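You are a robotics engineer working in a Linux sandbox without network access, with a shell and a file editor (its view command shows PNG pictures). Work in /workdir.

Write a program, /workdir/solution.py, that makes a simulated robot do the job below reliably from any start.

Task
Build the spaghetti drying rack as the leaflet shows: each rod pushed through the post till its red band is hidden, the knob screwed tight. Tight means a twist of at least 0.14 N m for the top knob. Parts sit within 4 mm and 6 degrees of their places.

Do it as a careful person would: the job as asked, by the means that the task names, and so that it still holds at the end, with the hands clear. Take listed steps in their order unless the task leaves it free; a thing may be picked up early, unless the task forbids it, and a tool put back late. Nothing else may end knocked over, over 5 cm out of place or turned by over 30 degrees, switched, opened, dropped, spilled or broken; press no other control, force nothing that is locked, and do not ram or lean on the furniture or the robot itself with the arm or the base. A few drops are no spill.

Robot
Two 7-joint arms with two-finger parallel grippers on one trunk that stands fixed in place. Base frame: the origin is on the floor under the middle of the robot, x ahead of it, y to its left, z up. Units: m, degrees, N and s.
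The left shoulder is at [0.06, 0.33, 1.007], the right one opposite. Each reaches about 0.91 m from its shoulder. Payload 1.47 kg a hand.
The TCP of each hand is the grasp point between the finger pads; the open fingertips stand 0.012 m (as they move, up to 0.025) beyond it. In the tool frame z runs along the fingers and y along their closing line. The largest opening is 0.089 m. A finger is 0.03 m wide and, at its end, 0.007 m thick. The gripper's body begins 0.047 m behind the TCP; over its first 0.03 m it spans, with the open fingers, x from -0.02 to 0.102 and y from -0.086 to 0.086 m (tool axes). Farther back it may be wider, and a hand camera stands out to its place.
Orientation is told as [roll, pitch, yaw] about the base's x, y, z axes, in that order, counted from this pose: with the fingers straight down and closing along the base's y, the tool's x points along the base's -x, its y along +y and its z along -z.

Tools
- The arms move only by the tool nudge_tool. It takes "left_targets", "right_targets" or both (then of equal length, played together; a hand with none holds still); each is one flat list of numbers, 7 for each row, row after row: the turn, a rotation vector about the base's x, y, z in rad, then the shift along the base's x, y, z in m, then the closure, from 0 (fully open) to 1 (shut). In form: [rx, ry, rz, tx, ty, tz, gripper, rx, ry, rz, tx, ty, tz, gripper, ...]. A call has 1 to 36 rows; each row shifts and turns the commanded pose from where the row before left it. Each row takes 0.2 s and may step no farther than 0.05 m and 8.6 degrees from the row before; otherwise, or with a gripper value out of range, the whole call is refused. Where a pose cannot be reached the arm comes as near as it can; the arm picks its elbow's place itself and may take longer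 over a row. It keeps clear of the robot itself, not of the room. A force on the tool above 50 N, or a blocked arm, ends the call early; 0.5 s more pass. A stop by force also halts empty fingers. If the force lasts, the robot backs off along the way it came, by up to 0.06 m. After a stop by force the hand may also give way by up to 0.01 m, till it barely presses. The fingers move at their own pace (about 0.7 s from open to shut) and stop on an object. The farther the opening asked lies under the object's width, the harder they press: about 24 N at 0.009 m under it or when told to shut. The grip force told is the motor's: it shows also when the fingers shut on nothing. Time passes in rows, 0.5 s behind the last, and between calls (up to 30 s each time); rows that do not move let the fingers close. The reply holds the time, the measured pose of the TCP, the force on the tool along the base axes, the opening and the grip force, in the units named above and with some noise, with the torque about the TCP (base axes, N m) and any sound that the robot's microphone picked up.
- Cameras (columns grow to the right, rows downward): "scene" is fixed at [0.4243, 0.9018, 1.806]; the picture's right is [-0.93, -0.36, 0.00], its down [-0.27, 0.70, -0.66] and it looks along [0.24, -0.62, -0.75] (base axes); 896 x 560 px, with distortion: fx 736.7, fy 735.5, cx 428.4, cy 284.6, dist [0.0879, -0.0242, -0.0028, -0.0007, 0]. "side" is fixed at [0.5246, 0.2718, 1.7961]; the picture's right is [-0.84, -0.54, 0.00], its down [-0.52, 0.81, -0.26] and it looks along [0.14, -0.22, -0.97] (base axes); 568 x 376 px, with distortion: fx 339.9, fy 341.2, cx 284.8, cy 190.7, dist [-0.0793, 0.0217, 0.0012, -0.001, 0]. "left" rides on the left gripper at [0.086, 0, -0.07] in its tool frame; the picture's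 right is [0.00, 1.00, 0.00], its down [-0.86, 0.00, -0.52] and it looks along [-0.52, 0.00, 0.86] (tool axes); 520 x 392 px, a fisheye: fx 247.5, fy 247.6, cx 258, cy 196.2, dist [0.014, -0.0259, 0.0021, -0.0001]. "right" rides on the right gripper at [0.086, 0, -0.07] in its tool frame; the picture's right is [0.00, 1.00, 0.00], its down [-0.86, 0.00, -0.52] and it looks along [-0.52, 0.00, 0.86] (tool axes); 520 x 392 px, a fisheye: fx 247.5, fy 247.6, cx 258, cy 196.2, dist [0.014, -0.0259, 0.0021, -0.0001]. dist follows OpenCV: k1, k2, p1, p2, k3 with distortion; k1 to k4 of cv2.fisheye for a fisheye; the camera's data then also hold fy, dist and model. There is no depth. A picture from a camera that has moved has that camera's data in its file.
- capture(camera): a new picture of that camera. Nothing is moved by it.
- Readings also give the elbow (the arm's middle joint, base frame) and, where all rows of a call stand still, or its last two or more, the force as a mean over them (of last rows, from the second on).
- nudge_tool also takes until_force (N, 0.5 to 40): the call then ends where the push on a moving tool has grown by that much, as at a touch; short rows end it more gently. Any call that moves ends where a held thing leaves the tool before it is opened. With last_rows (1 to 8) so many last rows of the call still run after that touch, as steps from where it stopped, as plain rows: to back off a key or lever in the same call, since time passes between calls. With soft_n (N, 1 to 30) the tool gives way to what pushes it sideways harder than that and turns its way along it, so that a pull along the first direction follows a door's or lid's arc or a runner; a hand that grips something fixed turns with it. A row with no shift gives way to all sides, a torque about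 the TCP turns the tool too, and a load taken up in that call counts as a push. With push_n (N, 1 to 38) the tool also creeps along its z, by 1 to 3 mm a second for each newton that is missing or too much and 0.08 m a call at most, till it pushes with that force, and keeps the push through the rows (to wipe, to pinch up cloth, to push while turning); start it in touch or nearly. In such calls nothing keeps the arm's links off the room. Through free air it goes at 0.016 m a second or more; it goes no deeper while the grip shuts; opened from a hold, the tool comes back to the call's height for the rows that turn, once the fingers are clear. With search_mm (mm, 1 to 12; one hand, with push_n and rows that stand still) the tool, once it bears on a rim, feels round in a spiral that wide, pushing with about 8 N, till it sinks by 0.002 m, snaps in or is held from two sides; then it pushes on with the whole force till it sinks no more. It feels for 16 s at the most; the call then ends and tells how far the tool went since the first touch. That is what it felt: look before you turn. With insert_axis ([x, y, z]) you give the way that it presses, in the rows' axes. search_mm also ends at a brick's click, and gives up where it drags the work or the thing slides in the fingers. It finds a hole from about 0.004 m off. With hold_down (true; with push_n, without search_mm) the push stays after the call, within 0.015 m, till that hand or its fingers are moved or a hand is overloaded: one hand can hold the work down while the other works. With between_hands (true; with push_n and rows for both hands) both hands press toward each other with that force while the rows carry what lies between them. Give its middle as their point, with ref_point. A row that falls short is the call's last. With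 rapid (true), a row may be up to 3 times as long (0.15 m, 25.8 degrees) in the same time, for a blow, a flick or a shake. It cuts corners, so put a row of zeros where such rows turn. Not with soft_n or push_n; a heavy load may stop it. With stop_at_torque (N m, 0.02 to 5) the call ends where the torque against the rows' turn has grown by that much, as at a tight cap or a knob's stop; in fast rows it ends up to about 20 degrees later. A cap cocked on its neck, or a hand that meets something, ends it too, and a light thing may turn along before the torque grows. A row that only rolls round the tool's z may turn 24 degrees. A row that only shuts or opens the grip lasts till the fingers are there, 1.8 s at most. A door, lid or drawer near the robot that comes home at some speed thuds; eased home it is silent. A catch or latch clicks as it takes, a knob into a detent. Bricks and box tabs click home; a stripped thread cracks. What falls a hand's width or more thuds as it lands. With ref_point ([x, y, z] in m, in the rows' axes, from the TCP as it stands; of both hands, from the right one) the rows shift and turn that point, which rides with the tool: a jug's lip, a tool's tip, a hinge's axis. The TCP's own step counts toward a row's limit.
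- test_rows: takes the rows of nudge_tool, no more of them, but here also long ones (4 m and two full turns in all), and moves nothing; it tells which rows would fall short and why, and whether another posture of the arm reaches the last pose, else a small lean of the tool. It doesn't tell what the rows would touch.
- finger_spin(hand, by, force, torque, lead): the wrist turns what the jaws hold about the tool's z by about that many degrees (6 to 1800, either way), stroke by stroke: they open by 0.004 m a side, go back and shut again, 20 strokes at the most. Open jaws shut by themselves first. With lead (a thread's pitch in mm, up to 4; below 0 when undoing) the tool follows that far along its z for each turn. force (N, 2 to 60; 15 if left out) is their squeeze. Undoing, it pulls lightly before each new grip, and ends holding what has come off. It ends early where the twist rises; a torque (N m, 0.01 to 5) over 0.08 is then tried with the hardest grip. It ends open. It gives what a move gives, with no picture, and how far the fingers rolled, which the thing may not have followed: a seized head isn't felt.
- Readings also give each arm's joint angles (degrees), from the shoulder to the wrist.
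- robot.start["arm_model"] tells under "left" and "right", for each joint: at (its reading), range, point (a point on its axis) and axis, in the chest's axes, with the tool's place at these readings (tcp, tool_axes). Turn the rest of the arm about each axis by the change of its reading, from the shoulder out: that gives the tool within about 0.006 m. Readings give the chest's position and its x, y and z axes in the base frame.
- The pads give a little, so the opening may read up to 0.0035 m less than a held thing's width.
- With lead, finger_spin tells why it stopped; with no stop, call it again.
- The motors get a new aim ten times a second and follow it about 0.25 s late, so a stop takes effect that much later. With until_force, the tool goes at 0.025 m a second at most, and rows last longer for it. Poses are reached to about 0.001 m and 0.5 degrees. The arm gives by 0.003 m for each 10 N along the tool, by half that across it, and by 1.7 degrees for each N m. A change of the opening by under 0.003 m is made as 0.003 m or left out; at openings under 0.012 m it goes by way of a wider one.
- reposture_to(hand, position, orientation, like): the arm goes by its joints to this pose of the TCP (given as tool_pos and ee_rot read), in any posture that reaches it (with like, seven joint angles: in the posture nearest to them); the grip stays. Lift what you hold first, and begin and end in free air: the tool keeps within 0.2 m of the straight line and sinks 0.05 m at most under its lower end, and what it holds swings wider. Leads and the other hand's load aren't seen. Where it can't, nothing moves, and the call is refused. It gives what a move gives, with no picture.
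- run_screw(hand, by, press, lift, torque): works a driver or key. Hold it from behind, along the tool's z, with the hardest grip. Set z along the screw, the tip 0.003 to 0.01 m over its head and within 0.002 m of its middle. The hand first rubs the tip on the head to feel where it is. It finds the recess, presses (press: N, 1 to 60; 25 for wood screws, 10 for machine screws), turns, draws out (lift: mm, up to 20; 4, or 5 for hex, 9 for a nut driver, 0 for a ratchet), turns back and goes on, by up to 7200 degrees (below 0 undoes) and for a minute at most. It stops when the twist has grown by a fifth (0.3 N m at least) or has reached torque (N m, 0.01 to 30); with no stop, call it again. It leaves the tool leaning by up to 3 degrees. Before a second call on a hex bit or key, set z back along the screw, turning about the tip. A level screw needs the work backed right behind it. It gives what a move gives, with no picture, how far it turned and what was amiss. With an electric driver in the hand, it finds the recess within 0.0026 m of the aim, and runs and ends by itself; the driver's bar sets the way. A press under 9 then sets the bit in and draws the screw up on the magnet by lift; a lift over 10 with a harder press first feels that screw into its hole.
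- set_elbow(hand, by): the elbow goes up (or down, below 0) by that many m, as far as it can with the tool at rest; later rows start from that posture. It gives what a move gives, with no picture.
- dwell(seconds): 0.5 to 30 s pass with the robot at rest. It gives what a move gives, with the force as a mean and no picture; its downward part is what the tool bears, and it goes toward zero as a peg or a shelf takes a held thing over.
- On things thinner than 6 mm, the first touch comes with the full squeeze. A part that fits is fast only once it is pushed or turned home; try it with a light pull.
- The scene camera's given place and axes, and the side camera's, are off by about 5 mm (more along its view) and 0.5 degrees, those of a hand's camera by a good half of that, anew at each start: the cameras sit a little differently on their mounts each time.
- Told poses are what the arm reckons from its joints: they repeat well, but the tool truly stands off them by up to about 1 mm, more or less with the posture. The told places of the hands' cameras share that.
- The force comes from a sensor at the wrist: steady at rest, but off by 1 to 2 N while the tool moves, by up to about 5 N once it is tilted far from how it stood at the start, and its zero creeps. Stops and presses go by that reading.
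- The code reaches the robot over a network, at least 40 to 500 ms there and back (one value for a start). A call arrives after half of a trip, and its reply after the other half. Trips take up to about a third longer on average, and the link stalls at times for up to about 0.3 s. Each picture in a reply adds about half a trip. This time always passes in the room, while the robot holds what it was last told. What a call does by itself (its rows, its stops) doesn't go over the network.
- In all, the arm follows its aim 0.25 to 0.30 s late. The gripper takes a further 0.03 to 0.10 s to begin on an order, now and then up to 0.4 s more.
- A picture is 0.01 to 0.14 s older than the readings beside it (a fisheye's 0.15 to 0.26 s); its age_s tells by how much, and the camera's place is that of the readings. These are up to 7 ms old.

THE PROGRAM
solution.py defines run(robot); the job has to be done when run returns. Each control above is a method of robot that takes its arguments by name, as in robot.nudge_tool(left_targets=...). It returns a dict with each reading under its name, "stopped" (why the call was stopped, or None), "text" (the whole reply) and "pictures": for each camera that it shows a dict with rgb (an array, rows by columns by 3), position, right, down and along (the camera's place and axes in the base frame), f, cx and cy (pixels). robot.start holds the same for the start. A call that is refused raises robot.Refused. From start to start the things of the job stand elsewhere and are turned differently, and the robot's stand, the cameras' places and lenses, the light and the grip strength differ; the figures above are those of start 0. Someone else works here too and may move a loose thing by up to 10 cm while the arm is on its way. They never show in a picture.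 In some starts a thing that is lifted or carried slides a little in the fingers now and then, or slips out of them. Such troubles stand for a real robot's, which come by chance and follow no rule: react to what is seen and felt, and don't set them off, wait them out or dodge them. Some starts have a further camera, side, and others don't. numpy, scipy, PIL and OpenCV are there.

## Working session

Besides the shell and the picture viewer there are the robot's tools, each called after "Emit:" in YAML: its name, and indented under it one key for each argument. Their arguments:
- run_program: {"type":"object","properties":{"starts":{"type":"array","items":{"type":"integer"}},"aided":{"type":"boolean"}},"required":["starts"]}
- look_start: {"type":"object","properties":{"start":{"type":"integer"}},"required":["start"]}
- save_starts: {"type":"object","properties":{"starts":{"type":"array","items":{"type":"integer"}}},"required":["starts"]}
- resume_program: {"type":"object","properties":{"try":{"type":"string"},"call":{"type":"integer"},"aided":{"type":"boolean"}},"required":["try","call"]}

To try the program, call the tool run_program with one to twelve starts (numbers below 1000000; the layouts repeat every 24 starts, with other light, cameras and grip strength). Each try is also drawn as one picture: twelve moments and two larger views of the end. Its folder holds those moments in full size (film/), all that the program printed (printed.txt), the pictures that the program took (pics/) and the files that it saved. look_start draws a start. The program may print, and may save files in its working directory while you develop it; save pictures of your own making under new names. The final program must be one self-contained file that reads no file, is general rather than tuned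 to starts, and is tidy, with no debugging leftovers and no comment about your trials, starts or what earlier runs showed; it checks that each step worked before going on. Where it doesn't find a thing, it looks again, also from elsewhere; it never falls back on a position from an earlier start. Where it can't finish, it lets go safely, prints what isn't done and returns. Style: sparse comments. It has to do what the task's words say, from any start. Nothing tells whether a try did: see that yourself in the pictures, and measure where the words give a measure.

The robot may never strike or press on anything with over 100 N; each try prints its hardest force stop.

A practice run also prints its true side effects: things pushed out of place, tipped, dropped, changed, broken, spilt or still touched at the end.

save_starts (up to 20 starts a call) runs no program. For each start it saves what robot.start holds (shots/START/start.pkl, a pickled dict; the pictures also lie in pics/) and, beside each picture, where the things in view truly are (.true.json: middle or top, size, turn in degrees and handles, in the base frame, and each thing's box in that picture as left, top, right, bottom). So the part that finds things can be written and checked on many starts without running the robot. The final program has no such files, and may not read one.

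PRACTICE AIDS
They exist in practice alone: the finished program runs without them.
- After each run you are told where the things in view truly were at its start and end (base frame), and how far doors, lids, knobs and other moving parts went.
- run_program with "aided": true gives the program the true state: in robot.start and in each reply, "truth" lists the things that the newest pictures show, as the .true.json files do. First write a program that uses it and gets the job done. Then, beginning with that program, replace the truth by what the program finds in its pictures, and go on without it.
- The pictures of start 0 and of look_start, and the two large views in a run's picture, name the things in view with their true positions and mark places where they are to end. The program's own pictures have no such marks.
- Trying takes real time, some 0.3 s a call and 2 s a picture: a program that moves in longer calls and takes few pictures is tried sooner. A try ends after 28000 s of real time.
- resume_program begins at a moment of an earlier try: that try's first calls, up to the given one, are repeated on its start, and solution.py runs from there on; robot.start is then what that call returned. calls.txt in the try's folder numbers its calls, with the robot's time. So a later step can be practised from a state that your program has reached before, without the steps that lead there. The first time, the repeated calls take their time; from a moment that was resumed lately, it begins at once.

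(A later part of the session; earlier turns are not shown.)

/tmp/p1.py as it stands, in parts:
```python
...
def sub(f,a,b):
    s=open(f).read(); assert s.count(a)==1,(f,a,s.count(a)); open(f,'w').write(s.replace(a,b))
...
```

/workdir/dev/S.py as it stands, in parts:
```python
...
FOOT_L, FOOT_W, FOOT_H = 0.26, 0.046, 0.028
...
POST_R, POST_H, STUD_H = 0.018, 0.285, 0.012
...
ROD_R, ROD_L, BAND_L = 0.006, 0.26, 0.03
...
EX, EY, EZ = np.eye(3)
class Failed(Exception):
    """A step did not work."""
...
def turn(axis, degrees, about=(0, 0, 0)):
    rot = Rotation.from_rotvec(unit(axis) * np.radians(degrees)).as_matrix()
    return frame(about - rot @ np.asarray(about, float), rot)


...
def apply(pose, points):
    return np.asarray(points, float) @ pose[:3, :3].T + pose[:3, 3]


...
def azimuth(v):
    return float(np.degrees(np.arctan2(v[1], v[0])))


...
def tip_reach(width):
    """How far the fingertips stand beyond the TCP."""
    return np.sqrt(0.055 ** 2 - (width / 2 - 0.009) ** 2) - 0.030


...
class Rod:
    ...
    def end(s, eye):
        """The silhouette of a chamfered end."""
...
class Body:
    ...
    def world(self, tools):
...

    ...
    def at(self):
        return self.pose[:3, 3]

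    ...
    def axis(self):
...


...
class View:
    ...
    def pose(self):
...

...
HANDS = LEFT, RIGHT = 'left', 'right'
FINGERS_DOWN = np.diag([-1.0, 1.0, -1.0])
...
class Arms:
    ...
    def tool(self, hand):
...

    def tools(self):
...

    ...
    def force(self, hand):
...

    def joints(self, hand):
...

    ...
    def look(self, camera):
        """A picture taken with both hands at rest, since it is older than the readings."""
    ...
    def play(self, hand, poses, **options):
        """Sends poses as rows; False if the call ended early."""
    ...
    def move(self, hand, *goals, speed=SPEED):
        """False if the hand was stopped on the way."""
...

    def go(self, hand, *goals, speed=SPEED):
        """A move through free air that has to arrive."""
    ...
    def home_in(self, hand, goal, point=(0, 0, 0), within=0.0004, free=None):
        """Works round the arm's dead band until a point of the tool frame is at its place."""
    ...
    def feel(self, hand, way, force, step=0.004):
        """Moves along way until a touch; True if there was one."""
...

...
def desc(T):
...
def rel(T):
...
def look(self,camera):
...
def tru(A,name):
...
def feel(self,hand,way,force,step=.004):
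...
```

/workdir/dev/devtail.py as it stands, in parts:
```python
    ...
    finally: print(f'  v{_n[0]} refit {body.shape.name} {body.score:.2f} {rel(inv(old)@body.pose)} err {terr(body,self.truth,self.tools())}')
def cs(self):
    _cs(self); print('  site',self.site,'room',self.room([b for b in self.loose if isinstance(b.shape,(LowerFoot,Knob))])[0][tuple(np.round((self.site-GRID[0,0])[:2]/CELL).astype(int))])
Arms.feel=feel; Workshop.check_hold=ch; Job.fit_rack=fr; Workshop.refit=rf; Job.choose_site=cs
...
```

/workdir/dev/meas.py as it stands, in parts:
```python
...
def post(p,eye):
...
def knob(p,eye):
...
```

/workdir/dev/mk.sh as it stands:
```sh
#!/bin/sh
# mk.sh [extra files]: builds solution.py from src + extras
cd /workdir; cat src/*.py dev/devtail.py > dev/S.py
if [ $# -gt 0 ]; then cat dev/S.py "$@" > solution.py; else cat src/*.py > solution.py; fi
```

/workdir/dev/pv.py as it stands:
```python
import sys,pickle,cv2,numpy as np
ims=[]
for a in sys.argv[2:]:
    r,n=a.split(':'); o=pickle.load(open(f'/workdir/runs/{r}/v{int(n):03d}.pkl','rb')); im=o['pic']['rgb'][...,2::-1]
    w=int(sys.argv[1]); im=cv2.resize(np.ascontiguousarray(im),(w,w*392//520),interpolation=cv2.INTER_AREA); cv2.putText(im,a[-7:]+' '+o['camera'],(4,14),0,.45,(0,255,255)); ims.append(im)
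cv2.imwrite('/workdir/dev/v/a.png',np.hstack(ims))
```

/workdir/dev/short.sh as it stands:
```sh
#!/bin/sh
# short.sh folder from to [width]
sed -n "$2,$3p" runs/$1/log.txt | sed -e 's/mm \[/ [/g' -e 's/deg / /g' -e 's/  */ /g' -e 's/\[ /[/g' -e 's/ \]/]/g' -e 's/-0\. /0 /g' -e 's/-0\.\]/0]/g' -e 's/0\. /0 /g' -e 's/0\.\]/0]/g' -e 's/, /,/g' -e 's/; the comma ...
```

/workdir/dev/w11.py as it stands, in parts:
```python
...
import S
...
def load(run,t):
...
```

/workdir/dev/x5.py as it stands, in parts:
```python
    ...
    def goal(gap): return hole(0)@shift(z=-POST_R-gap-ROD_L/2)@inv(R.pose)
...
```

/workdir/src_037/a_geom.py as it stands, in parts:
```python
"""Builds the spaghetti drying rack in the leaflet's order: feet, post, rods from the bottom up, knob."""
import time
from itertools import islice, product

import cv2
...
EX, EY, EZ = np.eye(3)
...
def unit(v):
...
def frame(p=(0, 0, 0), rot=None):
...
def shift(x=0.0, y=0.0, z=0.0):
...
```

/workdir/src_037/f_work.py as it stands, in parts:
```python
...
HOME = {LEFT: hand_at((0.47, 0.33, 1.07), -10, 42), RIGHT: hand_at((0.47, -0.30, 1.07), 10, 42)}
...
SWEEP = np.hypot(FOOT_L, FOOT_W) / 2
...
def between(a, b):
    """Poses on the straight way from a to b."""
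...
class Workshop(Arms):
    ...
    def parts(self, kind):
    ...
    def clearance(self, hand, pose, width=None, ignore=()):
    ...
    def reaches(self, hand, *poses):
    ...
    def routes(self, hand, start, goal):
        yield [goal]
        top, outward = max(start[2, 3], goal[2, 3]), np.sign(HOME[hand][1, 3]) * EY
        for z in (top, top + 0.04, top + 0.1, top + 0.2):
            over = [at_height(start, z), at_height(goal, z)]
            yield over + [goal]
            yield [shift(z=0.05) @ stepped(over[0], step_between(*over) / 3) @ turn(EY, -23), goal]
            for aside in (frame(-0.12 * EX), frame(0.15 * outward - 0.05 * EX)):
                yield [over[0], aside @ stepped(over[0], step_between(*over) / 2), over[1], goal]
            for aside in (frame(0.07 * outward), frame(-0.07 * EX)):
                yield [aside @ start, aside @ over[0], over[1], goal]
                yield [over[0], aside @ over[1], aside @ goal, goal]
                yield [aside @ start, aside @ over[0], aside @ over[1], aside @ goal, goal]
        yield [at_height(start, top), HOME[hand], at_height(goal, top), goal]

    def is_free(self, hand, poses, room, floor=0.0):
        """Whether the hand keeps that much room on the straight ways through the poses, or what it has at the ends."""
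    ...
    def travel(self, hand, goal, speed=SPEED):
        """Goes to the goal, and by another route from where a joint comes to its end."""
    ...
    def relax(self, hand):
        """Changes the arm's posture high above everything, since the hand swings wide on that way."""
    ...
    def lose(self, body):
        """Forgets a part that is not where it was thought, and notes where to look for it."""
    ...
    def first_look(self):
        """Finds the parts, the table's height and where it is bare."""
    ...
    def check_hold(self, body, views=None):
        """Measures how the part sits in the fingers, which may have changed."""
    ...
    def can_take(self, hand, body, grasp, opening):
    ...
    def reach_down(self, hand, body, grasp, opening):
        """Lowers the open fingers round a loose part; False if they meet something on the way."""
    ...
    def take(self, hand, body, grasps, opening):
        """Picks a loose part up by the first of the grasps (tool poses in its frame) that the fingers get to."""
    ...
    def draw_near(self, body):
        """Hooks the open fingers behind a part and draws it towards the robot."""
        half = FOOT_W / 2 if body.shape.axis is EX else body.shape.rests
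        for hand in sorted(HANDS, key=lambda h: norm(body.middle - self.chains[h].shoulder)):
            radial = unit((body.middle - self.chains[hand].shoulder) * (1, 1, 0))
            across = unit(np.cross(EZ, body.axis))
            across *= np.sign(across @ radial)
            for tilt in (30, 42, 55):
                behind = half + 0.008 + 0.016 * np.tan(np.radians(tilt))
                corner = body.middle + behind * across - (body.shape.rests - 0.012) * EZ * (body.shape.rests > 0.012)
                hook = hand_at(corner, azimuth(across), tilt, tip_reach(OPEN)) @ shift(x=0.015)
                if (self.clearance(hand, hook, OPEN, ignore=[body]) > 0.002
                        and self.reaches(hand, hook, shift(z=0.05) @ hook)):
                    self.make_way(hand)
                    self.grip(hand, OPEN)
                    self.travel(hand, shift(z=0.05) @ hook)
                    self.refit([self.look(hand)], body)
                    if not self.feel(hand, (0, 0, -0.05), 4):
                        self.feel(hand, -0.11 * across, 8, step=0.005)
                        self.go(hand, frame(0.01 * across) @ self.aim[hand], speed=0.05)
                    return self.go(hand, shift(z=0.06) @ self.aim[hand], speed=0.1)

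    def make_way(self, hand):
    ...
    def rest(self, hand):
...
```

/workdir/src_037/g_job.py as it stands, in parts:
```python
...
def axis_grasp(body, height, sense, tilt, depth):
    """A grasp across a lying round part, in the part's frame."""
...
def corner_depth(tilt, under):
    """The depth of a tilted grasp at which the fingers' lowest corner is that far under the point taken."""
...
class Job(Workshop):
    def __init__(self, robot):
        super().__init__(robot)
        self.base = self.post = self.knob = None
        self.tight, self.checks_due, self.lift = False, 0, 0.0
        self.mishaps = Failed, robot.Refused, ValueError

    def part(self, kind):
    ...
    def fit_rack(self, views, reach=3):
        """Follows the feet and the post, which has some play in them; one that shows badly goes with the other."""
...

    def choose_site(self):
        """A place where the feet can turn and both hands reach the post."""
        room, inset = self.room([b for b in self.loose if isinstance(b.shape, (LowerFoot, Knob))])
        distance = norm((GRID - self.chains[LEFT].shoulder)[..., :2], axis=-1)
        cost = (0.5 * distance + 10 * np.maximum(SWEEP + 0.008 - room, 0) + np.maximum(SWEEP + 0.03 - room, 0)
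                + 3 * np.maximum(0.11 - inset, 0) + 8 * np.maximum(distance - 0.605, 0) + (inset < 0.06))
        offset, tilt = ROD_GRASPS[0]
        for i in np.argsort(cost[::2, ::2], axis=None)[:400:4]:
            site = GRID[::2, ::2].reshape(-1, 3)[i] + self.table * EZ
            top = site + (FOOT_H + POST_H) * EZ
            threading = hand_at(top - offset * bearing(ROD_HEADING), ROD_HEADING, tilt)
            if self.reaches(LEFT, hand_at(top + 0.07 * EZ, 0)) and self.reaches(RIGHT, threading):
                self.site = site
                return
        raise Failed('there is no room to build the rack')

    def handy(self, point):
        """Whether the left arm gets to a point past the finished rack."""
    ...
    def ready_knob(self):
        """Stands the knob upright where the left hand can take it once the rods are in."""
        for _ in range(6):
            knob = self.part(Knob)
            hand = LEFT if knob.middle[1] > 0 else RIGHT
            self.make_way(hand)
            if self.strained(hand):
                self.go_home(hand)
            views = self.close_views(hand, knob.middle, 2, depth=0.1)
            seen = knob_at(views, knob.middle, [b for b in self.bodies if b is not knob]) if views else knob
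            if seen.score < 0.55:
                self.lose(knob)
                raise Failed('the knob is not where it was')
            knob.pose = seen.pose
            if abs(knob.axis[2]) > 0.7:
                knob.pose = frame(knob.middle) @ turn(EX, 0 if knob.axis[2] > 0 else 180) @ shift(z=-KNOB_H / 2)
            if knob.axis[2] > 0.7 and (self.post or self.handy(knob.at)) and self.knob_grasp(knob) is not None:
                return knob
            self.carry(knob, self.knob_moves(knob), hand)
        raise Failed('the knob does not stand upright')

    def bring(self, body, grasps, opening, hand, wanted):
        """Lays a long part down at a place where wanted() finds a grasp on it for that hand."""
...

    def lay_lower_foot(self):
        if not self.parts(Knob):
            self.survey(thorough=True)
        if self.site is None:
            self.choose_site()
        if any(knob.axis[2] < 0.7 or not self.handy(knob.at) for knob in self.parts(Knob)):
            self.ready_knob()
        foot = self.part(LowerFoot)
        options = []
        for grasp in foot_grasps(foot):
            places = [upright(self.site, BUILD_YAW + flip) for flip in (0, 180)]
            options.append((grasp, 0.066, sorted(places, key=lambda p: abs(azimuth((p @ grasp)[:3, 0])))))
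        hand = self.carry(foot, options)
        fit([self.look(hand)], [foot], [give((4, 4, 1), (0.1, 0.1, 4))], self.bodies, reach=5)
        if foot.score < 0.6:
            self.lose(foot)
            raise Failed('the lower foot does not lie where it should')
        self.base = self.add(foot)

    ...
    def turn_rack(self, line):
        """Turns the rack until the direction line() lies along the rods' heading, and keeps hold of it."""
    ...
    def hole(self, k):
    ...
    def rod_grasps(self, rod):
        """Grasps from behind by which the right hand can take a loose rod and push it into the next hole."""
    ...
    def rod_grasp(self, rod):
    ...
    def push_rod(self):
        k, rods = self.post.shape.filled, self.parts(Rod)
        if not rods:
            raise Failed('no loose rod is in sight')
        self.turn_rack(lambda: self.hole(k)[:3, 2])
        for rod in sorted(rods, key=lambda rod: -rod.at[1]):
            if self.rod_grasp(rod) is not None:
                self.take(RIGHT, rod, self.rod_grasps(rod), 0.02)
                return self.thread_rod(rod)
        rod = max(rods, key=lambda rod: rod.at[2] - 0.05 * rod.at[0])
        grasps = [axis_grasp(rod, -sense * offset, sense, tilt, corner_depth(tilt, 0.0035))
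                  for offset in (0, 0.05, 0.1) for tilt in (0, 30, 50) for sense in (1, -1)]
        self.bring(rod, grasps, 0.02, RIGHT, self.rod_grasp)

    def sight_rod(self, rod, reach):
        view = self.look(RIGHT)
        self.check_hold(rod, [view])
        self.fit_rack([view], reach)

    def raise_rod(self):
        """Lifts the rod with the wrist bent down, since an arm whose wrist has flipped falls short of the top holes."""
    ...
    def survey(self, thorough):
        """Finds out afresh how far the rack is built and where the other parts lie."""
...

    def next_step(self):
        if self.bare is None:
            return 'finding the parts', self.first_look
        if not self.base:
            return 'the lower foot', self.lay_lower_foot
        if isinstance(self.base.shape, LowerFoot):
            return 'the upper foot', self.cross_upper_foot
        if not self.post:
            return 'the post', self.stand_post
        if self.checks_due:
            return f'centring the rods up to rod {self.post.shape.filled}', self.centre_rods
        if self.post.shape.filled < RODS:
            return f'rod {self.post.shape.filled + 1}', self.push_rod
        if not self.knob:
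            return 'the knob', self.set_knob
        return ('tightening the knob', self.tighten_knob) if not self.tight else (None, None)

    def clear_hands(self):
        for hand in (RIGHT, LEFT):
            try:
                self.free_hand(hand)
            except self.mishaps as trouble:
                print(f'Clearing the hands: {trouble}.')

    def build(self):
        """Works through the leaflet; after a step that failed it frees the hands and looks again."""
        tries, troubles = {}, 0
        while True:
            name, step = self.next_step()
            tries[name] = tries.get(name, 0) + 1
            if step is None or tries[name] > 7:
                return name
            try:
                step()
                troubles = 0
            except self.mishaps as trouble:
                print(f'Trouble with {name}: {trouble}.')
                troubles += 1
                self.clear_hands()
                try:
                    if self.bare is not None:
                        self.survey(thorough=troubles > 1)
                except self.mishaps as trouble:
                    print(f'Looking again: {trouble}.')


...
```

View /workdir/dev/v/a.png

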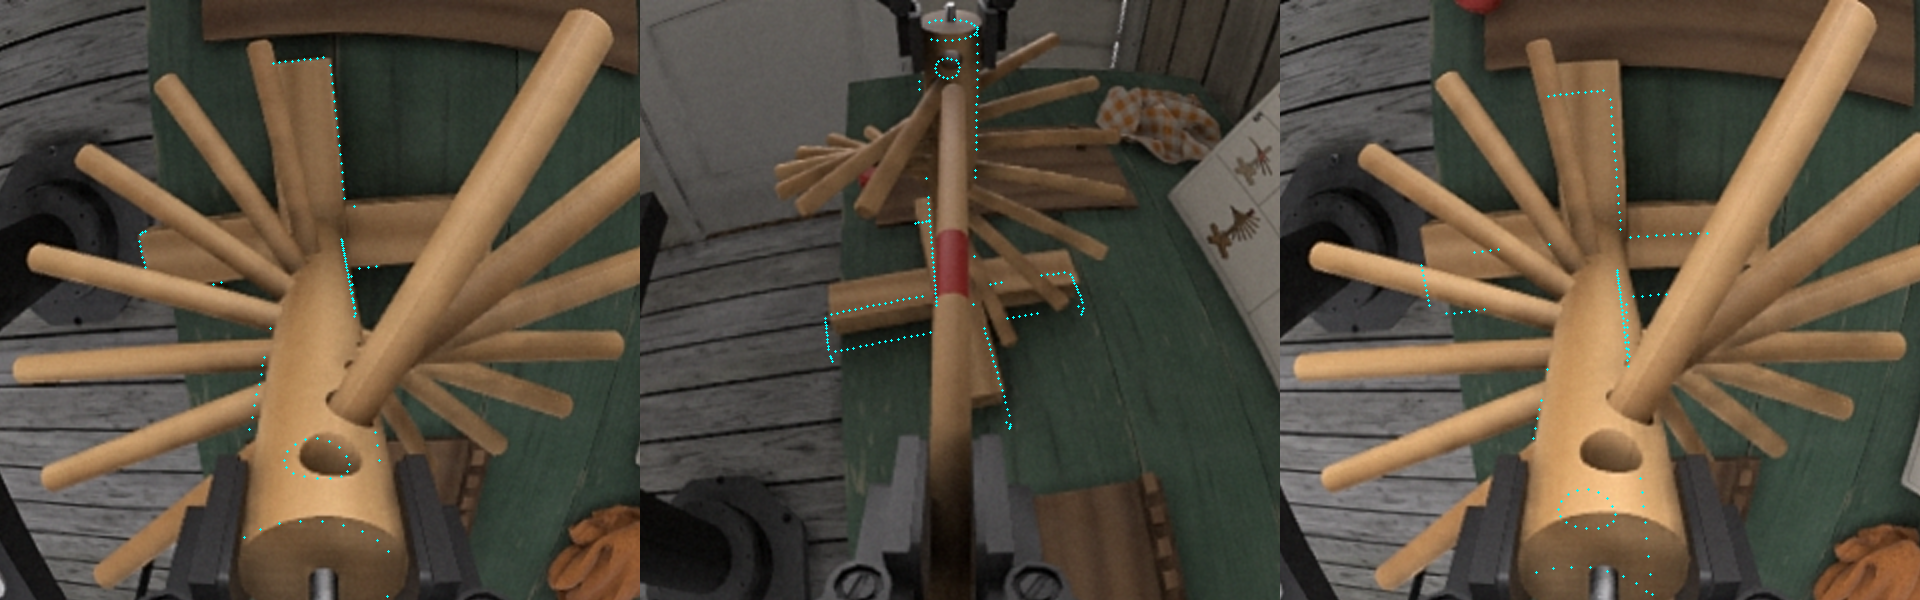

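```bash
cd /workdir/dev; python3 - <<'E'
from S import *
for n in range(130,137):
    o=pickle.load(open(f'../runs/038_start201/v{n:03d}.pkl','rb')); print(n,o['camera'],desc(o['tools']['right']),'| L',np.round(o['tools']['left'][:3,3]*1e3,1),o['widths'])
E
python3 pv.py 520 038_start201:132 038_start201:133 038_start201:134; ls ../runs/038_start201/film; grep -n "9[5-9][0-9]\.[0-9] s" ../runs/038_start201/calls.txt | cut -d: -f2 | tr '\n' ';'
```

```text
130 left p[ 469.4 -300.6 1069.5] xaz9.7 z[ 0.659  0.114 -0.743] | L [ 610.2  118.  1049.3] {'left': 0.0602, 'right': 0.0195}
131 left p[ 469.3 -300.6 1069.6] xaz9.7 z[ 0.659  0.114 -0.743] | L [ 609.6  118.1 1049.8] {'left': 0.0355, 'right': 0.0195}
132 right p[ 556.4 -331.6  858.3] xaz-0.1 z[ 0.844  0.    -0.536] | L [ 609.6  118.1 1049.8] {'left': 0.0355, 'right': 0.0195}
133 right p[ 555.  -327.5  817.5] xaz-0.5 z[ 0.844 -0.006 -0.536] | L [ 609.6  118.2 1049.8] {'left': 0.0355, 'right': 0.0195}
134 right p[ 553.7 -327.5  826.3] xaz-0.4 z[ 0.844 -0.006 -0.536] | L [ 610.7  123.4 1054.8] {'left': 0.0355, 'right': 0.0115}
135 right p[ 576.5 -152.9 1056.2] xaz81.3 z[ 0.102  0.838 -0.536] | L [ 610.8  122.9 1054.4] {'left': 0.0355, 'right': 0.0115}
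136 right p[ 579.9 -122.1 1063.6] xaz82.3 z[ 0.101  0.829 -0.55 ] | L [ 610.8  122.8 1054.3] {'left': 0.0355, 'right': 0.0115}
00_0s.png
01_53s.png
02_120s.png
03_196s.png
04_285s.png
05_441s.png
06_612s.png
07_883s.png
08_1035s.png
09_1142s.png
10_1426s.png
11_1706s.png
538 950.6 s nudge_tool;539 951.3 s capture;540 952.1 s test_rows;541 955.0 s nudge_tool;542 956.0 s nudge_tool;543 956.6 s capture;544 958.5 s nudge_tool;545 959.0 s capture;546 960.6 s nudge_tool;547 963.3 s nudge_tool;548 964.6 s nudge_tool;549 966.7 s nudge_tool;550 967.3 s capture;551 967.8 s test_rows;552 970.6 s nudge_tool;553 971.0 s test_rows;554 975.5 s nudge_tool;555 976.1 s capture;556 978.3 s nudge_tool;557 979.0 s capture;558 980.8 s nudge_tool;559 983.4 s nudge_tool;560 985.2 s nudge_tool;561 987.6 s nudge_tool;562 990.4 s nudge_tool;563 991.0 s capture;564 991.9 s capture;565 993.5 s nudge_tool;566 994.1 s capture;567 995.8 s nudge_tool;568 997.4 s nudge_tool;569 999.1 s nudge_tool;
```

View /workdir/dev/v/a.png

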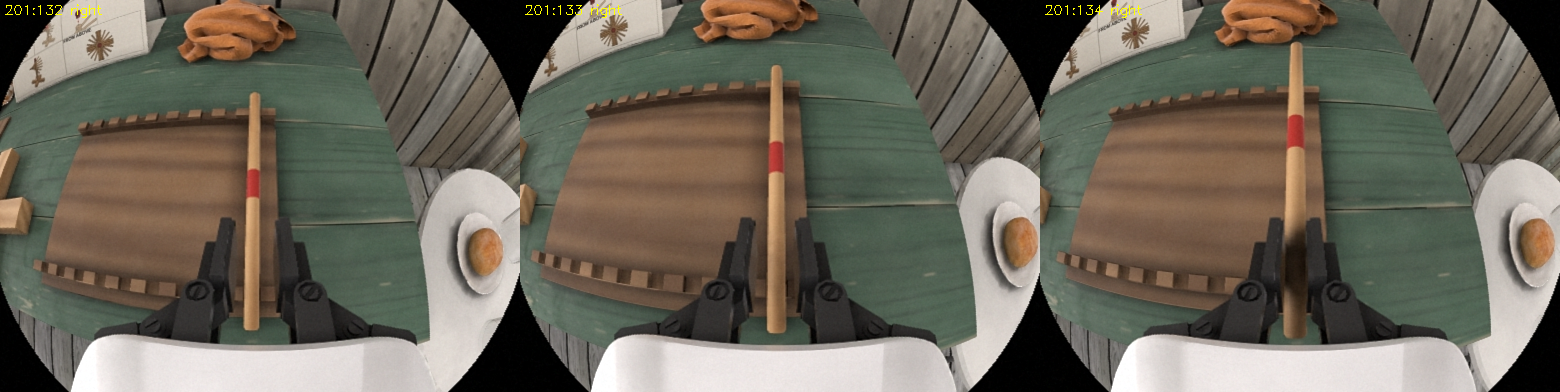

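```bash
cd /workdir/dev; cat > w13.py <<'E'
import pickle,glob,numpy as np
for d in sorted(glob.glob('../runs/03[348]_*')):
    last=None; out=[]
    for f in sorted(glob.glob(d+'/v*.pkl')):
        o=pickle.load(open(f,'rb')); L=o['tools']['left']; w=o['widths']
        hold=abs(w['left']-.0356)<.001 and L[2,3]>1.03 and L[2,2]<-.99
        if hold and last is not None and abs(np.arctan2(L[1,0],L[0,0])-np.arctan2(last[1,0],last[0,0]))<.03:
            dd=(L-last)[:3,3]*1e3
            if np.linalg.norm(dd)>1.5: out.append(f"{f[-7:-4]}{'r' if w['right']<.013 else ''}{np.round(dd).astype(int).tolist()}".replace(' ',''))
        last=L if hold else None
    if out: print(d[-3:],*out)
E
python3 w13.py
```

```text
145 112[1,3,0] 149r[3,6,0]
174 049[0,0,-3] 103[1,4,0]
201 134r[1,5,5] 137r[2,14,0]
202 135r[3,9,0] 138r[4,16,1] 141r[4,13,0] 144r[2,13,0] 229r[0,3,0]
204 132[0,0,-3]
205 142r[2,7,0] 143[3,8,0]
206 064[0,0,-2] 113[0,0,-2]
209 062[0,0,-2] 116r[2,9,0]
```

```bash
cd /workdir; sh dev/short.sh 038_start210 1 40 170; sed -n '/^def gripper_solids/,/^def placed/p' src/b_shapes.py | head -40
```

```text
STEP finding the parts 0.0 call 0
 repose right True [-49,49,89,92,-49,88,-137] [-135,51,143,150,-47,37,27]
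 repose left True [40,-8,-12,115,-1,73,-150] [38,-51,-37,151,-41,35,18]
 repose right True [-138,42,158,117,-23,61,12] [-134,43,156,117,-26,62,15]
 knob_at 0.83 mid [0.822 0.224 0.758] axis [-0.52 -0.85 -0.01]
 knob_at 0.21 mid [0.722 -0.125 0.757] axis [-0.01 -0.13 -0.99]
STEP the lower foot 56.5 call 22
 site [0.596 0.108 0.7406] room 0.165
 knob_at 0.07 mid [0.821 0.224 0.76] axis [-0.01 0.01 1.]
Trouble with the lower foot: the knob is not where it was.
 knob_at 0.82 mid [0.779 0.131 0.757] axis [0.77 -0.64 0]
 v16 survey [('upp',0.92,'?'),('low',0.87,'?'),('pos',0.85,'?'),('kno',0.8,'?')] rods 9
STEP the lower foot 113.5 call 38
 knob_at 0.87 mid [0.779 0.13 0.756] axis [0.77 -0.64 0]
 draw_near knob [0.779 0.13 0.756]
Trouble with the lower foot: the knob lay out of reach.
 repose left True [-101,-25,54,79,-126,-84,135] [-40,-40,19,115,35,67,-34]
 v25 survey [('upp',0.9,'?'),('low',0.87,'?'),('pos',0.84,'?'),('kno',0.83,'?')] rods 9
STEP the lower foot 176.2 call 64
 knob_at 0.88 mid [0.78 0.13 0.758] axis [0.76 -0.65 -0.01]
 draw_near knob [0.78 0.13 0.758]
Trouble with the lower foot: the knob lay out of reach.
 v34 survey [('upp',0.88,'?'),('low',0.88,'?'),('pos',0.81,'?'),('kno',0.81,'?')] rods 9
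STEP the lower foot 226.6 call 85
 knob_at 0.89 mid [0.779 0.131 0.756] axis [0.77 -0.64 0]
 draw_near knob [0.779 0.131 0.756]
Trouble with the lower foot: the knob lay out of reach.
 [call 100 nudge_tool t265.5] ['left hand out of reach,approached as far as the arm can: row 1 (row 1: joint 1,6 at its end (1 is at the shoulder); short by 0.004 m and 1
 repose left True [-101,-25,54,79,-126,-85,134] [-40,-40,19,115,35,67,-34]
 v43 survey [('upp',0.88,'?'),('low',0.87,'?'),('pos',0.82,'?'),('kno',0.8,'?')] rods 9
STEP the lower foot 289.3 call 110
 knob_at 0.84 mid [0.78 0.13 0.758] axis [0.76 -0.65 0]
 draw_near knob [0.78 0.13 0.758]
Trouble with the lower foot: the knob lay out of reach.
 v52 survey [('upp',0.87,'?'),('low',0.83,'?'),('pos',0.81,'?'),('kno',0.79,'?')] rods 9
STEP the lower foot 339.2 call 131
 knob_at 0.87 mid [0.779 0.13 0.756] axis [0.77 -0.64 -0.01]
 draw_near knob [0.779 0.13 0.756]
Trouble with the lower foot: the knob lay out of reach.
 [call 146 nudge_tool t377.8] ['left hand out of reach,approached as far as the arm can: row 1 (row 1: joint 1,6 at its end (1 is at the shoulder); short by 0.003 m and 1
def gripper_solids(width):
    tip, y = tip_reach(width), width / 2
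    solids = [box((0, 0, -0.108), (0.03, 0.053, 0.061)), box((0, 0, -0.2), (0.045, 0.045, 0.11))]
    for s in (-1, 1):
        solids += [box((0, s * (y + 0.0035), tip - 0.02), (0.015, 0.0035, 0.02)),
                   box((0, s * (y + 0.005), tip - 0.03), (0.015, 0.005, 0.012)),
                   box((0, s * (y + 0.009), tip - 0.048), (0.015, 0.009, 0.009)),
                   box((0, s * (y + 0.013), tip - 0.064), (0.015, 0.015, 0.011)),
                   box((0, s * (y / 2 + 0.025), tip - 0.085), (0.017, y / 2 + 0.018, 0.012))]
    return solids


def gaps(first, second):
    """For each box of the second set, a lower bound on its distance to the first set."""
    if not len(first) or not len(second):
        return np.full(max(len(second), 1), np.inf)
    a, b = np.broadcast_arrays(np.array([s[0] for s in first])[:, None], np.array([s[0] for s in second]))
    half_a, half_b = np.array([s[1] for s in first])[:, None, :, None], np.array([s[1] for s in second])[:, :, None]
    u, v = a[..., :3, :3], b[..., :3, :3]
    crosses = np.cross(u.swapaxes(2, 3)[:, :, :, None], v.swapaxes(2, 3)[:, :, None]).reshape(*a.shape[:2], 9, 3)
    axes = np.concatenate([u.swapaxes(2, 3), v.swapaxes(2, 3), unit(crosses)], 2)
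    return (abs(axes @ (b - a)[..., :3, 3:]) - abs(axes @ u) @ half_a - abs(axes @ v) @ half_b).max((2, 3)).min(0)


def first_hit(points, eye, solids):
    """Where the line of sight to each point meets a box: under 1 before the point, over 1 behind it."""
    if not len(solids) or not len(points):
        return np.full(len(points), np.inf)
    poses, halves = np.array([s[0] for s in solids]), np.array([s[1] for s in solids])[:, None]
    origin = (eye - poses[:, :3, 3])[:, None] @ poses[:, :3, :3]
    sight = (points - eye) @ poses[:, :3, :3] + 1e-12
    a, b = (-halves - origin) / sight, (halves - origin) / sight
    enter, leave = np.minimum(a, b).max(2), np.maximum(a, b).min(2)
    return np.where((enter < leave) & (leave > 0), enter, np.inf).min(0)


def hidden(points, eye, solids):
    return first_hit(points, eye, solids) < 0.995
```

```bash
cd /workdir; cat > /tmp/e1.py <<'E'
exec(open('/tmp/p1.py').read())
f='src/f_work.py'; g='src/g_job.py'
sub(f,"""        top, outward = max(start[2, 3], goal[2, 3]), np.sign(HOME[hand][1, 3]) * EY
""","""        top, outward = max(start[2, 3], goal[2, 3]), np.sign(HOME[hand][1, 3]) * EY
        inward = [frame(0.15 * unit((self.chains[hand].shoulder - end[:3, 3]) * (1, 1, 0))) for end in (start, goal)]
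""")
sub(f,"""                yield [aside @ start, aside @ over[0], aside @ over[1], aside @ goal, goal]
""","""                yield [aside @ start, aside @ over[0], aside @ over[1], aside @ goal, goal]
            yield [shift(z=0.03) @ start, inward[0] @ over[0], over[1], goal]
            yield [over[0], inward[1] @ over[1], shift(z=0.03) @ goal, goal]
""")
# knob as a step of its own
sub(g,"""        self.tight, self.checks_due, self.lift = False, 0, 0.0
""","""        self.tight, self.checks_due, self.lift, self.tries = False, 0, 0.0, Counter()
""")
sub('src/a_geom.py',"import time\n","import time\nfrom collections import Counter\n")
sub(g,"""    def choose_site(self):
        \"\"\"A place where the feet can turn and both hands reach the post.\"\"\"
        room, inset = self.room([b for b in self.loose if isinstance(b.shape, (LowerFoot, Knob))])
""","""    def rods_in(self):
        return self.post.shape.filled if self.post else 0

    def choose_site(self, movable=(LowerFoot, Knob)):
        \"\"\"A place where the feet can turn and both hands reach the post.\"\"\"
        room, inset = self.room(self.parts(movable))
""")
sub(g,"(self.post or self.handy(knob.at))","(self.rods_in() or self.handy(knob.at))")
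between(g,"    def lay_lower_foot(self):","        foot = self.part(LowerFoot)\n        options","""    def lay_lower_foot(self):
        if any(norm((knob.middle - self.site)[:2]) < SWEEP + 0.03 for knob in self.parts(Knob)):
            self.choose_site(LowerFoot)
""")
sub(g,"""    def next_step(self):
        if self.bare is None:
            return 'finding the parts', self.first_look
        if not self.base:
""","""    def prepare(self):
        if self.bare is None:
            self.first_look()
        if not self.parts(Knob):
            self.survey(thorough=True)
        self.choose_site()

    def leaflet_step(self):
        if not self.base:
""")
sub(g,"""    def clear_hands(self):
""","""    def next_step(self):
        \"\"\"The knob is readied while there is room for that, but put off as long as other parts hem it in.\"\"\"
        if self.site is None:
            return 'finding the parts', self.prepare
        name, step = self.leaflet_step()
        chore = f'standing the knob up before {name}'
        awkward = any(knob.axis[2] < 0.7 or not self.handy(knob.at) for knob in self.parts(Knob))
        return (chore, self.ready_knob) if awkward and not self.rods_in() and self.tries[chore] < 3 else (name, step)

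    def clear_hands(self):
""")
sub(g,"""        tries, troubles = {}, 0
""","""        troubles = 0
""")
sub(g,"""            tries[name] = tries.get(name, 0) + 1
            if step is None or tries[name] > 7:
""","""            self.tries[name] += 1
            if step is None or self.tries[name] > 10:
""")
sub('dev/devtail.py',"""def cs(self):
    _cs(self); print""","""def cs(self,*a):
    _cs(self,*a); print""")
E
python3 /tmp/e1.py; cat dev/x30.py; cat dev/x32.py; sed -n 1,200p src/d_find.py | sed -n '/^def find_rods/,/^def /p' | head -60
```

```text
_te=tenon_error
def tenon_error(views,post,feet):
    r=_te(views,post,feet)
    def f(e): return np.round(np.array([e@bearing(45),e@bearing(135),e[2]])*1e3,1)
    print('  tenon',f(r),'heads',[round(azimuth(v.tools[RIGHT][:3,0])) for v in views],*[f(_te([v],post,feet)) for v in views]); return r
_ns2=Job.next_step
def ns2(self):
    r=_ns2(self)
    return (None,None) if self.post else r
Job.next_step=ns2
_fe=Workshop.ferry; _go=Arms.go
def go(self,hand,*goals,speed=SPEED):
    try: return _go(self,hand,*goals,speed=speed)
    finally:
        k=[b for b in self.loose if b.hand==hand and isinstance(b.shape,Knob)]
        if k: w=k[0].world(self.tools()); print(f'    go {len(goals)} mid {np.round(apply(w,(0,0,KNOB_H/2)),3)} ax {np.round(w[:3,2],2)} tilt {tilt_of(self.tool(hand)):.0f} F{self.force(hand)}')
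Arms.go=go
_rk=Job.ready_knob; _dn2=[0]
def rk(self):
    r=_rk(self); _dn2[0]=1; raise Failed('stop')
Job.ready_knob=rk
_ns2=Job.next_step
def ns2(self):
    r=_ns2(self)
    return (None,None) if _dn2[0] or self.base else r
Job.next_step=ns2
_sv2=Job.survey
Job.survey=lambda self,thorough: None if _dn2[0] else _sv2(self,thorough)
def find_rods(views, table, known, rods):
    """Finds loose rods other than those given."""
    rods, count = list(rods), len(rods)
    for view in views:
        colour = np.nan_to_num(top_down(view, table + 0.02, known))
        bands = bar_scores(redness(colour), BAND_L, 2 * ROD_R, 0.009)
        sticks = bar_scores(woodness(colour), ROD_L, 2 * ROD_R, 0.009)
        for point, yaw in peaks(np.sqrt(np.clip(bands, 0, 1) * np.clip(sticks, 0, 1)), 0.03, 0.009, 14, 0.12):
            rod = Body(Rod(), lying(point + (table + 0.02) * EZ, yaw))
            fit([view], [rod], [give((5, 8, 5), (3, 3, 0.1))], known, reach=6)
            fit([view], [rod], [give((2, 4, 2), (2, 1, 0.1))], known, reach=2)
            sight = unit(rod.at - view.pose[:3, 3])
            if rod.score > 0.7 and all(norm(np.cross(other.at - rod.at, sight)) > 0.011 for other in rods):
                rods.append(rod)
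    return rods[count:]


def band_offset(views, hole, known):
```

```bash
cd /workdir; cat > /tmp/e2.py <<'E'
exec(open('/tmp/p1.py').read())
f='src/f_work.py'; g='src/g_job.py'
between(g,"        rod = max(rods, key=lambda rod: rod.at[2] - 0.05 * rod.at[0])","    def sight_rod(self","""        self.free_rod(sorted(rods, key=lambda rod: 0.05 * rod.at[0] - rod.at[2]))

    def free_rod(self, rods):
        \"\"\"Lays one of the rods out anew, since none can be taken from behind.\"\"\"
        for rod in rods:
            grasps = [axis_grasp(rod, offset, sense, tilt, corner_depth(tilt, 0.0035))
                      for offset in (0, -0.05, 0.05, -0.1, 0.1, -0.12, 0.12) for tilt in (0, 30, 50) for sense in (1, -1)]
            if any(self.can_take(hand, rod, grasp, 0.019) for grasp in grasps for hand in HANDS):
                return self.bring(rod, grasps, 0.019, RIGHT, self.rod_grasp)
        if not any(self.shove(rod) for rod in rods[::-1] if len(rods) > 1):
            self.draw_near(rods[0])
        raise Failed('the fingers had no room at the rods')

    def shove(self, rod):
        \"\"\"Pushes a rod on lengthwise with the shut fingers, which frees an end of the one beside it.\"\"\"
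        for side in (0, 0.003, -0.003):
            grasp = axis_grasp(rod, -ROD_L / 2 - 0.022, 1, 0, tip_reach(0) - 0.001) @ shift(y=side)
            poses = [frame(way * rod.axis) @ rod.pose @ grasp for way in (0, 0.025, 0.05)]
            if min(self.clearance(RIGHT, pose, 0.001, [rod]) for pose in poses) > 0.001 and self.reaches(RIGHT, *poses):
                self.make_way(RIGHT)
                if self.reach_down(RIGHT, rod, grasp, 0.0):
                    self.feel(RIGHT, 0.052 * rod.axis, 5, step=0.005)
                    self.go(RIGHT, frame(0.04 * EZ - 0.005 * rod.axis) @ self.aim[RIGHT], speed=0.08)
                    self.lose(rod)
                    return True
        return False

""")
sub(f,"""        half = FOOT_W / 2 if body.shape.axis is EX else body.shape.rests
""","""        if isinstance(body.shape, Rod) and body.at[2] > self.table + 0.02:
            return
        half = FOOT_W / 2 if body.shape.axis is EX else body.shape.rests
""")
E
python3 /tmp/e2.py; awk 'length>120' src/*.py; cat > dev/x33.py <<'E'
def exp(self):
    k=6; entry=ROD_L/2+POST_R
    line=lambda: self.hole(k)[:3,2]
    self.turn_rack(line)
    rod=min(self.parts(Rod),key=lambda r:r.at[1])
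    self.take(RIGHT,rod,list(self.rod_grasps(rod))[1:],0.02)
    self.raise_rod(); print('joints',self.joints(RIGHT))
    self.rest(LEFT); self.relax(RIGHT); print('joints',self.joints(RIGHT)); self.check_hold(rod); self.turn_rack(line)
    def goal(d,yaw=0,pitch=0): return self.hole(k)@shift(z=-POST_R)@turn(EY,yaw)@turn(EX,pitch)@shift(z=POST_R-d)@inv(rod.pose)
    self.travel(RIGHT,goal(entry+.03)); self.sight_rod(rod,4)
    for yaw,pitch,opt in [(0,0,dict(until_force=12,soft_n=3)),(6,0,dict(until_force=12,soft_n=3)),(-6,0,dict(until_force=12,soft_n=3)),(0,5,dict(until_force=12,soft_n=3)),(0,-5,dict(until_force=12,soft_n=3)),(6,0,dict(until_force=6)),(-6,0,dict(until_force=6)),(0,5,dict(until_force=6)),(0,-5,dict(until_force=6)),(0,0,dict(until_force=6))]:
        print('TRIAL',yaw,pitch,opt)
        self.go(RIGHT,goal(entry+.006),speed=.06); self.sight_rod(rod,3)
        start=goal(entry+.004,yaw,pitch); way=(start@rod.pose)[:3,2]
        self.go(RIGHT,start,speed=.04); self.home_in(RIGHT,start,apply(rod.pose,(0,0,ROD_L/2)),within=.0006,free=way)
        L0=self.tool(LEFT); F0=self.force(RIGHT); T0=np.array(self.reading['right_wrist_torque']); H=self.hole(k)
        def rep(t):
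            w=inv(H)@rod.world(self.tools()); F=self.force(RIGHT)-F0; T=np.array(self.reading['right_wrist_torque'])-T0
            M=T+np.cross(self.tool(RIGHT)[:3,3]-H[:3,3],F)
            print(f'  {t} rod in hole {rel(w)} F{np.round(H[:3,:3].T@F,1)} M{np.round(H[:3,:3].T@M,2)} left {np.round((self.tool(LEFT)-L0)[:3,3]*1e3,1)} {str(self.stopped)[:60]}')
        self.feel(RIGHT,way*.016,4,step=.002); rep('in')
        n=22; a=self.aim[RIGHT]
        self.play(RIGHT,[frame(way*.11*i/n)@a for i in range(1,n+1)],**opt); rep('push'); print('   ',[l for l in self.text.split('\n') if not l.startswith(('left_','right_','chest','time_s'))][:3])
        self.aim[RIGHT]=self.tool(RIGHT)
        v=self.look(RIGHT); self.check_hold(rod,[v]); self.fit_rack([v],5); print('  true post',[(t.get('yaw'),t.get('tilt')) for t in tru(self,'rack post')],round(azimuth(self.post.pose[:3,0]),1))
        w=rod.world(self.tools()); back=-w[:3,2]*((w[:3,3]-H[:3,3])@w[:3,2]+entry+.012)
        n=int(norm(back)/.005)+1; a=self.aim[RIGHT]
        self.play(RIGHT,[frame(back*i/n)@a for i in range(1,n+1)],until_force=25); rep('back'); self.aim[RIGHT]=self.tool(RIGHT)
        held=self.aim[LEFT]
        if norm((self.tool(LEFT)-held)[:3,3])>.003: self.aim[LEFT]=self.tool(LEFT); self.move(LEFT,held,speed=.03); rep('steadied')
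        self.fit_rack([self.look(h) for h in HANDS],reach=8)
    _done[0]=1
_done=[0]
def pr(self):
    try: exp(self)
    finally: _done[0]=1
Job.push_rod=pr
_ns2=Job.next_step
def ns2(self):
    r=_ns2(self)
    return (None,None) if _done[0] else r
Job.next_step=ns2
E
sh dev/mk.sh dev/x33.py; cd dev; cat > w14.py <<'E'
from w11 import *
import time as T_
J=load('038_start205',1076)
for h in HANDS:
    J.reading[h+'_tool_pos']=HOME[h][:3,3]; J.reading[h+'_ee_rot']=Rotation.from_matrix(HOME[h][:3,:3]@FINGERS_DOWN).as_euler('xyz',degrees=True)
for rod in J.parts(Rod):
    t=T_.time(); print(desc(rod.pose),J.rod_grasp(rod) is not None)
    print([(offset,tilt,sense,hand) for offset in (0, -0.05, 0.05, -0.1, 0.1, -0.12, 0.12) for tilt in (0, 30, 50) for sense in (1, -1) for hand in HANDS if J.can_take(hand,rod,axis_grasp(rod, offset, sense, tilt, corner_depth(tilt, 0.0035)),.019)],T_.time()-t)
    for side in (0, 0.003, -0.003):
        grasp = axis_grasp(rod, -ROD_L / 2 - 0.022, 1, 0, tip_reach(0) - 0.001) @ shift(y=side)
        poses = [frame(way * rod.axis) @ rod.pose @ grasp for way in (0, 0.025, 0.05)]
        print(side,[round(J.clearance(RIGHT, pose, 0.001, [rod]),4) for pose in poses],J.reaches(RIGHT,*poses),desc(poses[0]))
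print(tip_reach(0))
E
python3 w14.py
```

```text
                      for offset in (0, -0.05, 0.05, -0.1, 0.1, -0.12, 0.12) for tilt in (0, 30, 50) for sense in (1, -1)]
p[719.2 -28.8 765.6] xaz92.5 z[ 0.999  0.044 -0.003] False
[(0.05, 30, 1, 'left'), (0.05, 30, 1, 'right'), (0.1, 30, 1, 'left'), (0.1, 30, 1, 'right'), (0.1, 50, 1, 'left'), (0.1, 50, 1, 'right'), (0.12, 30, 1, 'right'), (0.12, 50, 1, 'left'), (0.12, 50, 1, 'right')] 1.4528350830078125
0 [np.float64(0.0063), np.float64(0.001), np.float64(0.0019)] True p[567.4 -35.4 789.3] xaz2.5 z[-0.003 -0.    -1.   ]
0.003 [np.float64(0.0065), np.float64(0.004), np.float64(0.0049)] True p[567.6 -38.4 789.3] xaz2.5 z[-0.003 -0.    -1.   ]
-0.003 [np.float64(0.006), np.float64(-0.002), np.float64(-0.0011)] True p[567.3 -32.4 789.3] xaz2.5 z[-0.003 -0.    -1.   ]
p[715.   -7.4 769.2] xaz96.1 z[ 0.994  0.106 -0.033] False
[(0.05, 30, 1, 'left'), (0.05, 30, 1, 'right'), (0.05, 50, 1, 'left'), (0.05, 50, 1, 'right'), (0.1, 30, 1, 'left'), (0.1, 30, 1, 'right'), (0.1, 50, 1, 'left'), (0.1, 50, 1, 'right'), (-0.12, 30, 1, 'left'), (-0.12, 30, 1, 'right'), (-0.12, 50, 1, 'left'), (-0.12, 50, 1, 'right'), (0.12, 50, 1, 'left'), (0.12, 50, 1, 'right')] 1.5553920269012451
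0 [np.float64(0.0117), np.float64(0.0036), np.float64(0.0036)] True p[564.7 -23.4 797.5] xaz6.1 z[-0.033 -0.004 -0.999]
0.003 [np.float64(0.0114), np.float64(0.0022), np.float64(0.0022)] True p[565.  -26.4 797.5] xaz6.1 z[-0.033 -0.004 -0.999]
-0.003 [np.float64(0.0118), np.float64(0.0049), np.float64(0.0049)] True p[564.4 -20.4 797.5] xaz6.1 z[-0.033 -0.004 -0.999]
0.024258639865002145
```

Emit:
run_program:
  starts: [202,145]
  aided: true

```text
start 202: the program ran to its end; ended at 308 s after 217 calls; force stops 0; side effects: none; picture: runs/039_start202/film.png
truly, at the start (base frame, m): lower foot middle [0.732, 0.002, 0.754], turned -90.0 degrees; upper foot middle [0.732, 0.225, 0.762], turned 0.0 degrees; rack post middle [0.701, 0.321, 0.766], turned -90.0 degrees; drying rod middle [0.638, -0.217, 0.766], turned 11.0 degrees; drying rod middle [0.644, -0.245, 0.766], turned 11.0 degrees; drying rod middle [0.649, -0.274, 0.766], turned 11.0 degrees; drying rod middle [0.655, -0.302, 0.766], turned 11.0 degrees; drying rod middle [0.661, -0.332, 0.766], turned 11.0 degrees; drying rod middle [0.667, -0.359, 0.766], turned 11.0 degrees; drying rod middle [0.672, -0.387, 0.766], turned 11.0 degrees; drying rod middle [0.678, -0.417, 0.766], turned 11.0 degrees; drying rod middle [0.684, -0.444, 0.766], turned 11.0 degrees; top knob middle [0.567, 0.27, 0.766], turned -83.0 degrees; post board middle [0.7, 0.27, 0.751], turned -90.0 degrees; rod board middle [0.661, -0.331, 0.753], turned -79.0 degrees
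truly, at the end (base frame, m): lower foot middle [0.59, 0.039, 0.754], turned -141.0 degrees; upper foot middle [0.59, 0.039, 0.754], turned -51.0 degrees; rack post middle [0.59, 0.039, 0.903], turned -143.0 degrees; drying rod middle [0.638, -0.217, 0.766], turned 11.0 degrees; drying rod middle [0.644, -0.245, 0.766], turned 11.0 degrees; drying rod middle [0.649, -0.274, 0.766], turned 11.0 degrees; drying rod middle [0.655, -0.302, 0.766], turned 11.0 degrees; drying rod middle [0.661, -0.332, 0.766], turned 11.0 degrees; drying rod middle [0.667, -0.359, 0.766], turned 11.0 degrees; drying rod middle [0.672, -0.387, 0.766], turned 11.0 degrees; drying rod middle [0.678, -0.417, 0.766], turned 11.0 degrees; drying rod middle [0.684, -0.444, 0.766], turned 11.0 degrees; top knob middle [0.567, 0.27, 0.766], turned -83.0 degrees; rod board middle [0.661, -0.331, 0.753], turned -79.0 degrees; post board middle [0.7, 0.27, 0.751], turned -90.0 degrees
The rack is built and the knob is tight.

start 145: the program ran to its end; ended at 350 s after 217 calls; force stops 0; side effects: none; picture: runs/039_start145/film.png
truly, at the start (base frame, m): lower foot middle [0.726, 0.092, 0.754], turned -91.0 degrees; upper foot middle [0.761, 0.287, 0.762], turned -11.0 degrees; rack post middle [0.701, 0.421, 0.766], turned -90.0 degrees; drying rod middle [0.72, -0.084, 0.766], turned -3.0 degrees; drying rod middle [0.719, -0.113, 0.766], turned -3.0 degrees; drying rod middle [0.717, -0.142, 0.766], turned -3.0 degrees; drying rod middle [0.716, -0.171, 0.766], turned -3.0 degrees; drying rod middle [0.715, -0.201, 0.766], turned -3.0 degrees; drying rod middle [0.713, -0.229, 0.766], turned -3.0 degrees; drying rod middle [0.712, -0.258, 0.766], turned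 -3.0 degrees; drying rod middle [0.711, -0.288, 0.766], turned -3.0 degrees; drying rod middle [0.709, -0.316, 0.766], turned -3.0 degrees; top knob middle [0.551, 0.281, 0.766], turned 70.0 degrees; rod board middle [0.715, -0.201, 0.753], turned -93.0 degrees; post board middle [0.7, 0.37, 0.751], turned -90.0 degrees
truly, at the end (base frame, m): lower foot middle [0.595, 0.106, 0.754], turned -142.0 degrees; upper foot middle [0.595, 0.106, 0.754], turned -52.0 degrees; rack post middle [0.595, 0.106, 0.903], turned -143.0 degrees; drying rod middle [0.72, -0.084, 0.766], turned -3.0 degrees; drying rod middle [0.719, -0.113, 0.766], turned -3.0 degrees; drying rod middle [0.717, -0.142, 0.766], turned -3.0 degrees; drying rod middle [0.716, -0.171, 0.766], turned -3.0 degrees; drying rod middle [0.715, -0.201, 0.766], turned -3.0 degrees; drying rod middle [0.713, -0.229, 0.766], turned -3.0 degrees; drying rod middle [0.712, -0.258, 0.766], turned -3.0 degrees; drying rod middle [0.711, -0.288, 0.766], turned -3.0 degrees; drying rod middle [0.709, -0.316, 0.766], turned -3.0 degrees; top knob middle [0.62, 0.508, 0.758], turned 70.0 degrees; post board middle [0.7, 0.37, 0.751], turned -90.0 degrees; rod board middle [0.715, -0.201, 0.753], turned -93.0 degrees
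The rack is built and the knob is tight.
```

```bash
cd /workdir; for s in 202 145; do n=$(grep -n "STEP rod 1" runs/039_start$s/log.txt | head -1 | cut -d: -f1); sh dev/short.sh 039_start$s $n $((n+60)) 170; done
```

```text
STEP rod 1 253.0 call 106
 v32 rack 0.90 [0.2 -1.4 0.1] [0 0 -0.2] err [2,-1,-1]; 0.87 [-0.2 -0.5 1.3] [-0.3 -0.1 -0.7] err [1,1,0]; tilt 0.3
 v33 rack 0.90 [-0.4 0.3 0.1] [0 0 0] err [1,-1,-1]; 0.88 [-0.6 0 0.4] [-0.1 0.1 0] err [1,0,1]; tilt 0.2
 v34 rack 0.91 [0 0 0.1] [0 0 0] err [2,-1,-1]; 0.82 [0 0 0] [0 0 -0.1] err [1,1,0]; tilt 0.4
 spin -15 lift 0.0 -> -10; hand 84
Trouble with rod 1: the fingers met something above the rod.
 feel left 60 went 60.1 False F[-0.6 -0.2 -0.1]
 v37 rack 0.93 [0.1 2.6 0.5] [0 0 0.3] err [0,1,0]; 0.84 [-1. 1.3 -0.9] [0.3 0.3 2.4] err [0,1,0]; tilt 0.1
 band 0
 v39 survey [('fee',0.93,[0,1,0]),('pos',0.84,[0,1,0]),('kno',0.83,[2,1,1])] rods 9
STEP rod 1 295.4 call 129
The rack is built and the knob is tight.
real 352
STEP rod 1 293.9 call 126
 v40 rack 0.99 [1.9 0.7 0] [0 0 0] err [1,3,0]; 0.87 [0.7 0.2 0.7] [0 0 -0.1] err [0,2,0]; tilt 0.3
 v41 rack 0.98 [-0.1 -0.3 0] [0 0 0] err [1,3,0]; 0.87 [0 0 0.4] [0 0 0.1] err [0,2,0]; tilt 0.3
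 v42 rack 0.98 [0 0 0] [0 0 0] err [1,3,0]; 0.87 [0 0 0] [0 0 0] err [0,2,-1]; tilt 0.2
 spin -13 lift 0.0 -> -9; hand 84
Trouble with rod 1: the fingers met something above the rod.
 feel left 60 went 60.3 False F[-0.4 0.3 0.5]
 v45 rack 0.94 [-1.3 -0.4 -0.3] [0 0 -0.1] err [0,1,-1]; 0.84 [-1.2 -0.7 -0.2] [-0.2 0 0.3] err [0,1,0]; tilt 0.2
 band 0
 v47 survey [('fee',0.94,[0,1,-1]),('pos',0.84,[0,1,0]),('kno',0.84,[2,2,0])] rods 9
STEP rod 1 336.6 call 149
The rack is built and the knob is tight.
real 394
```

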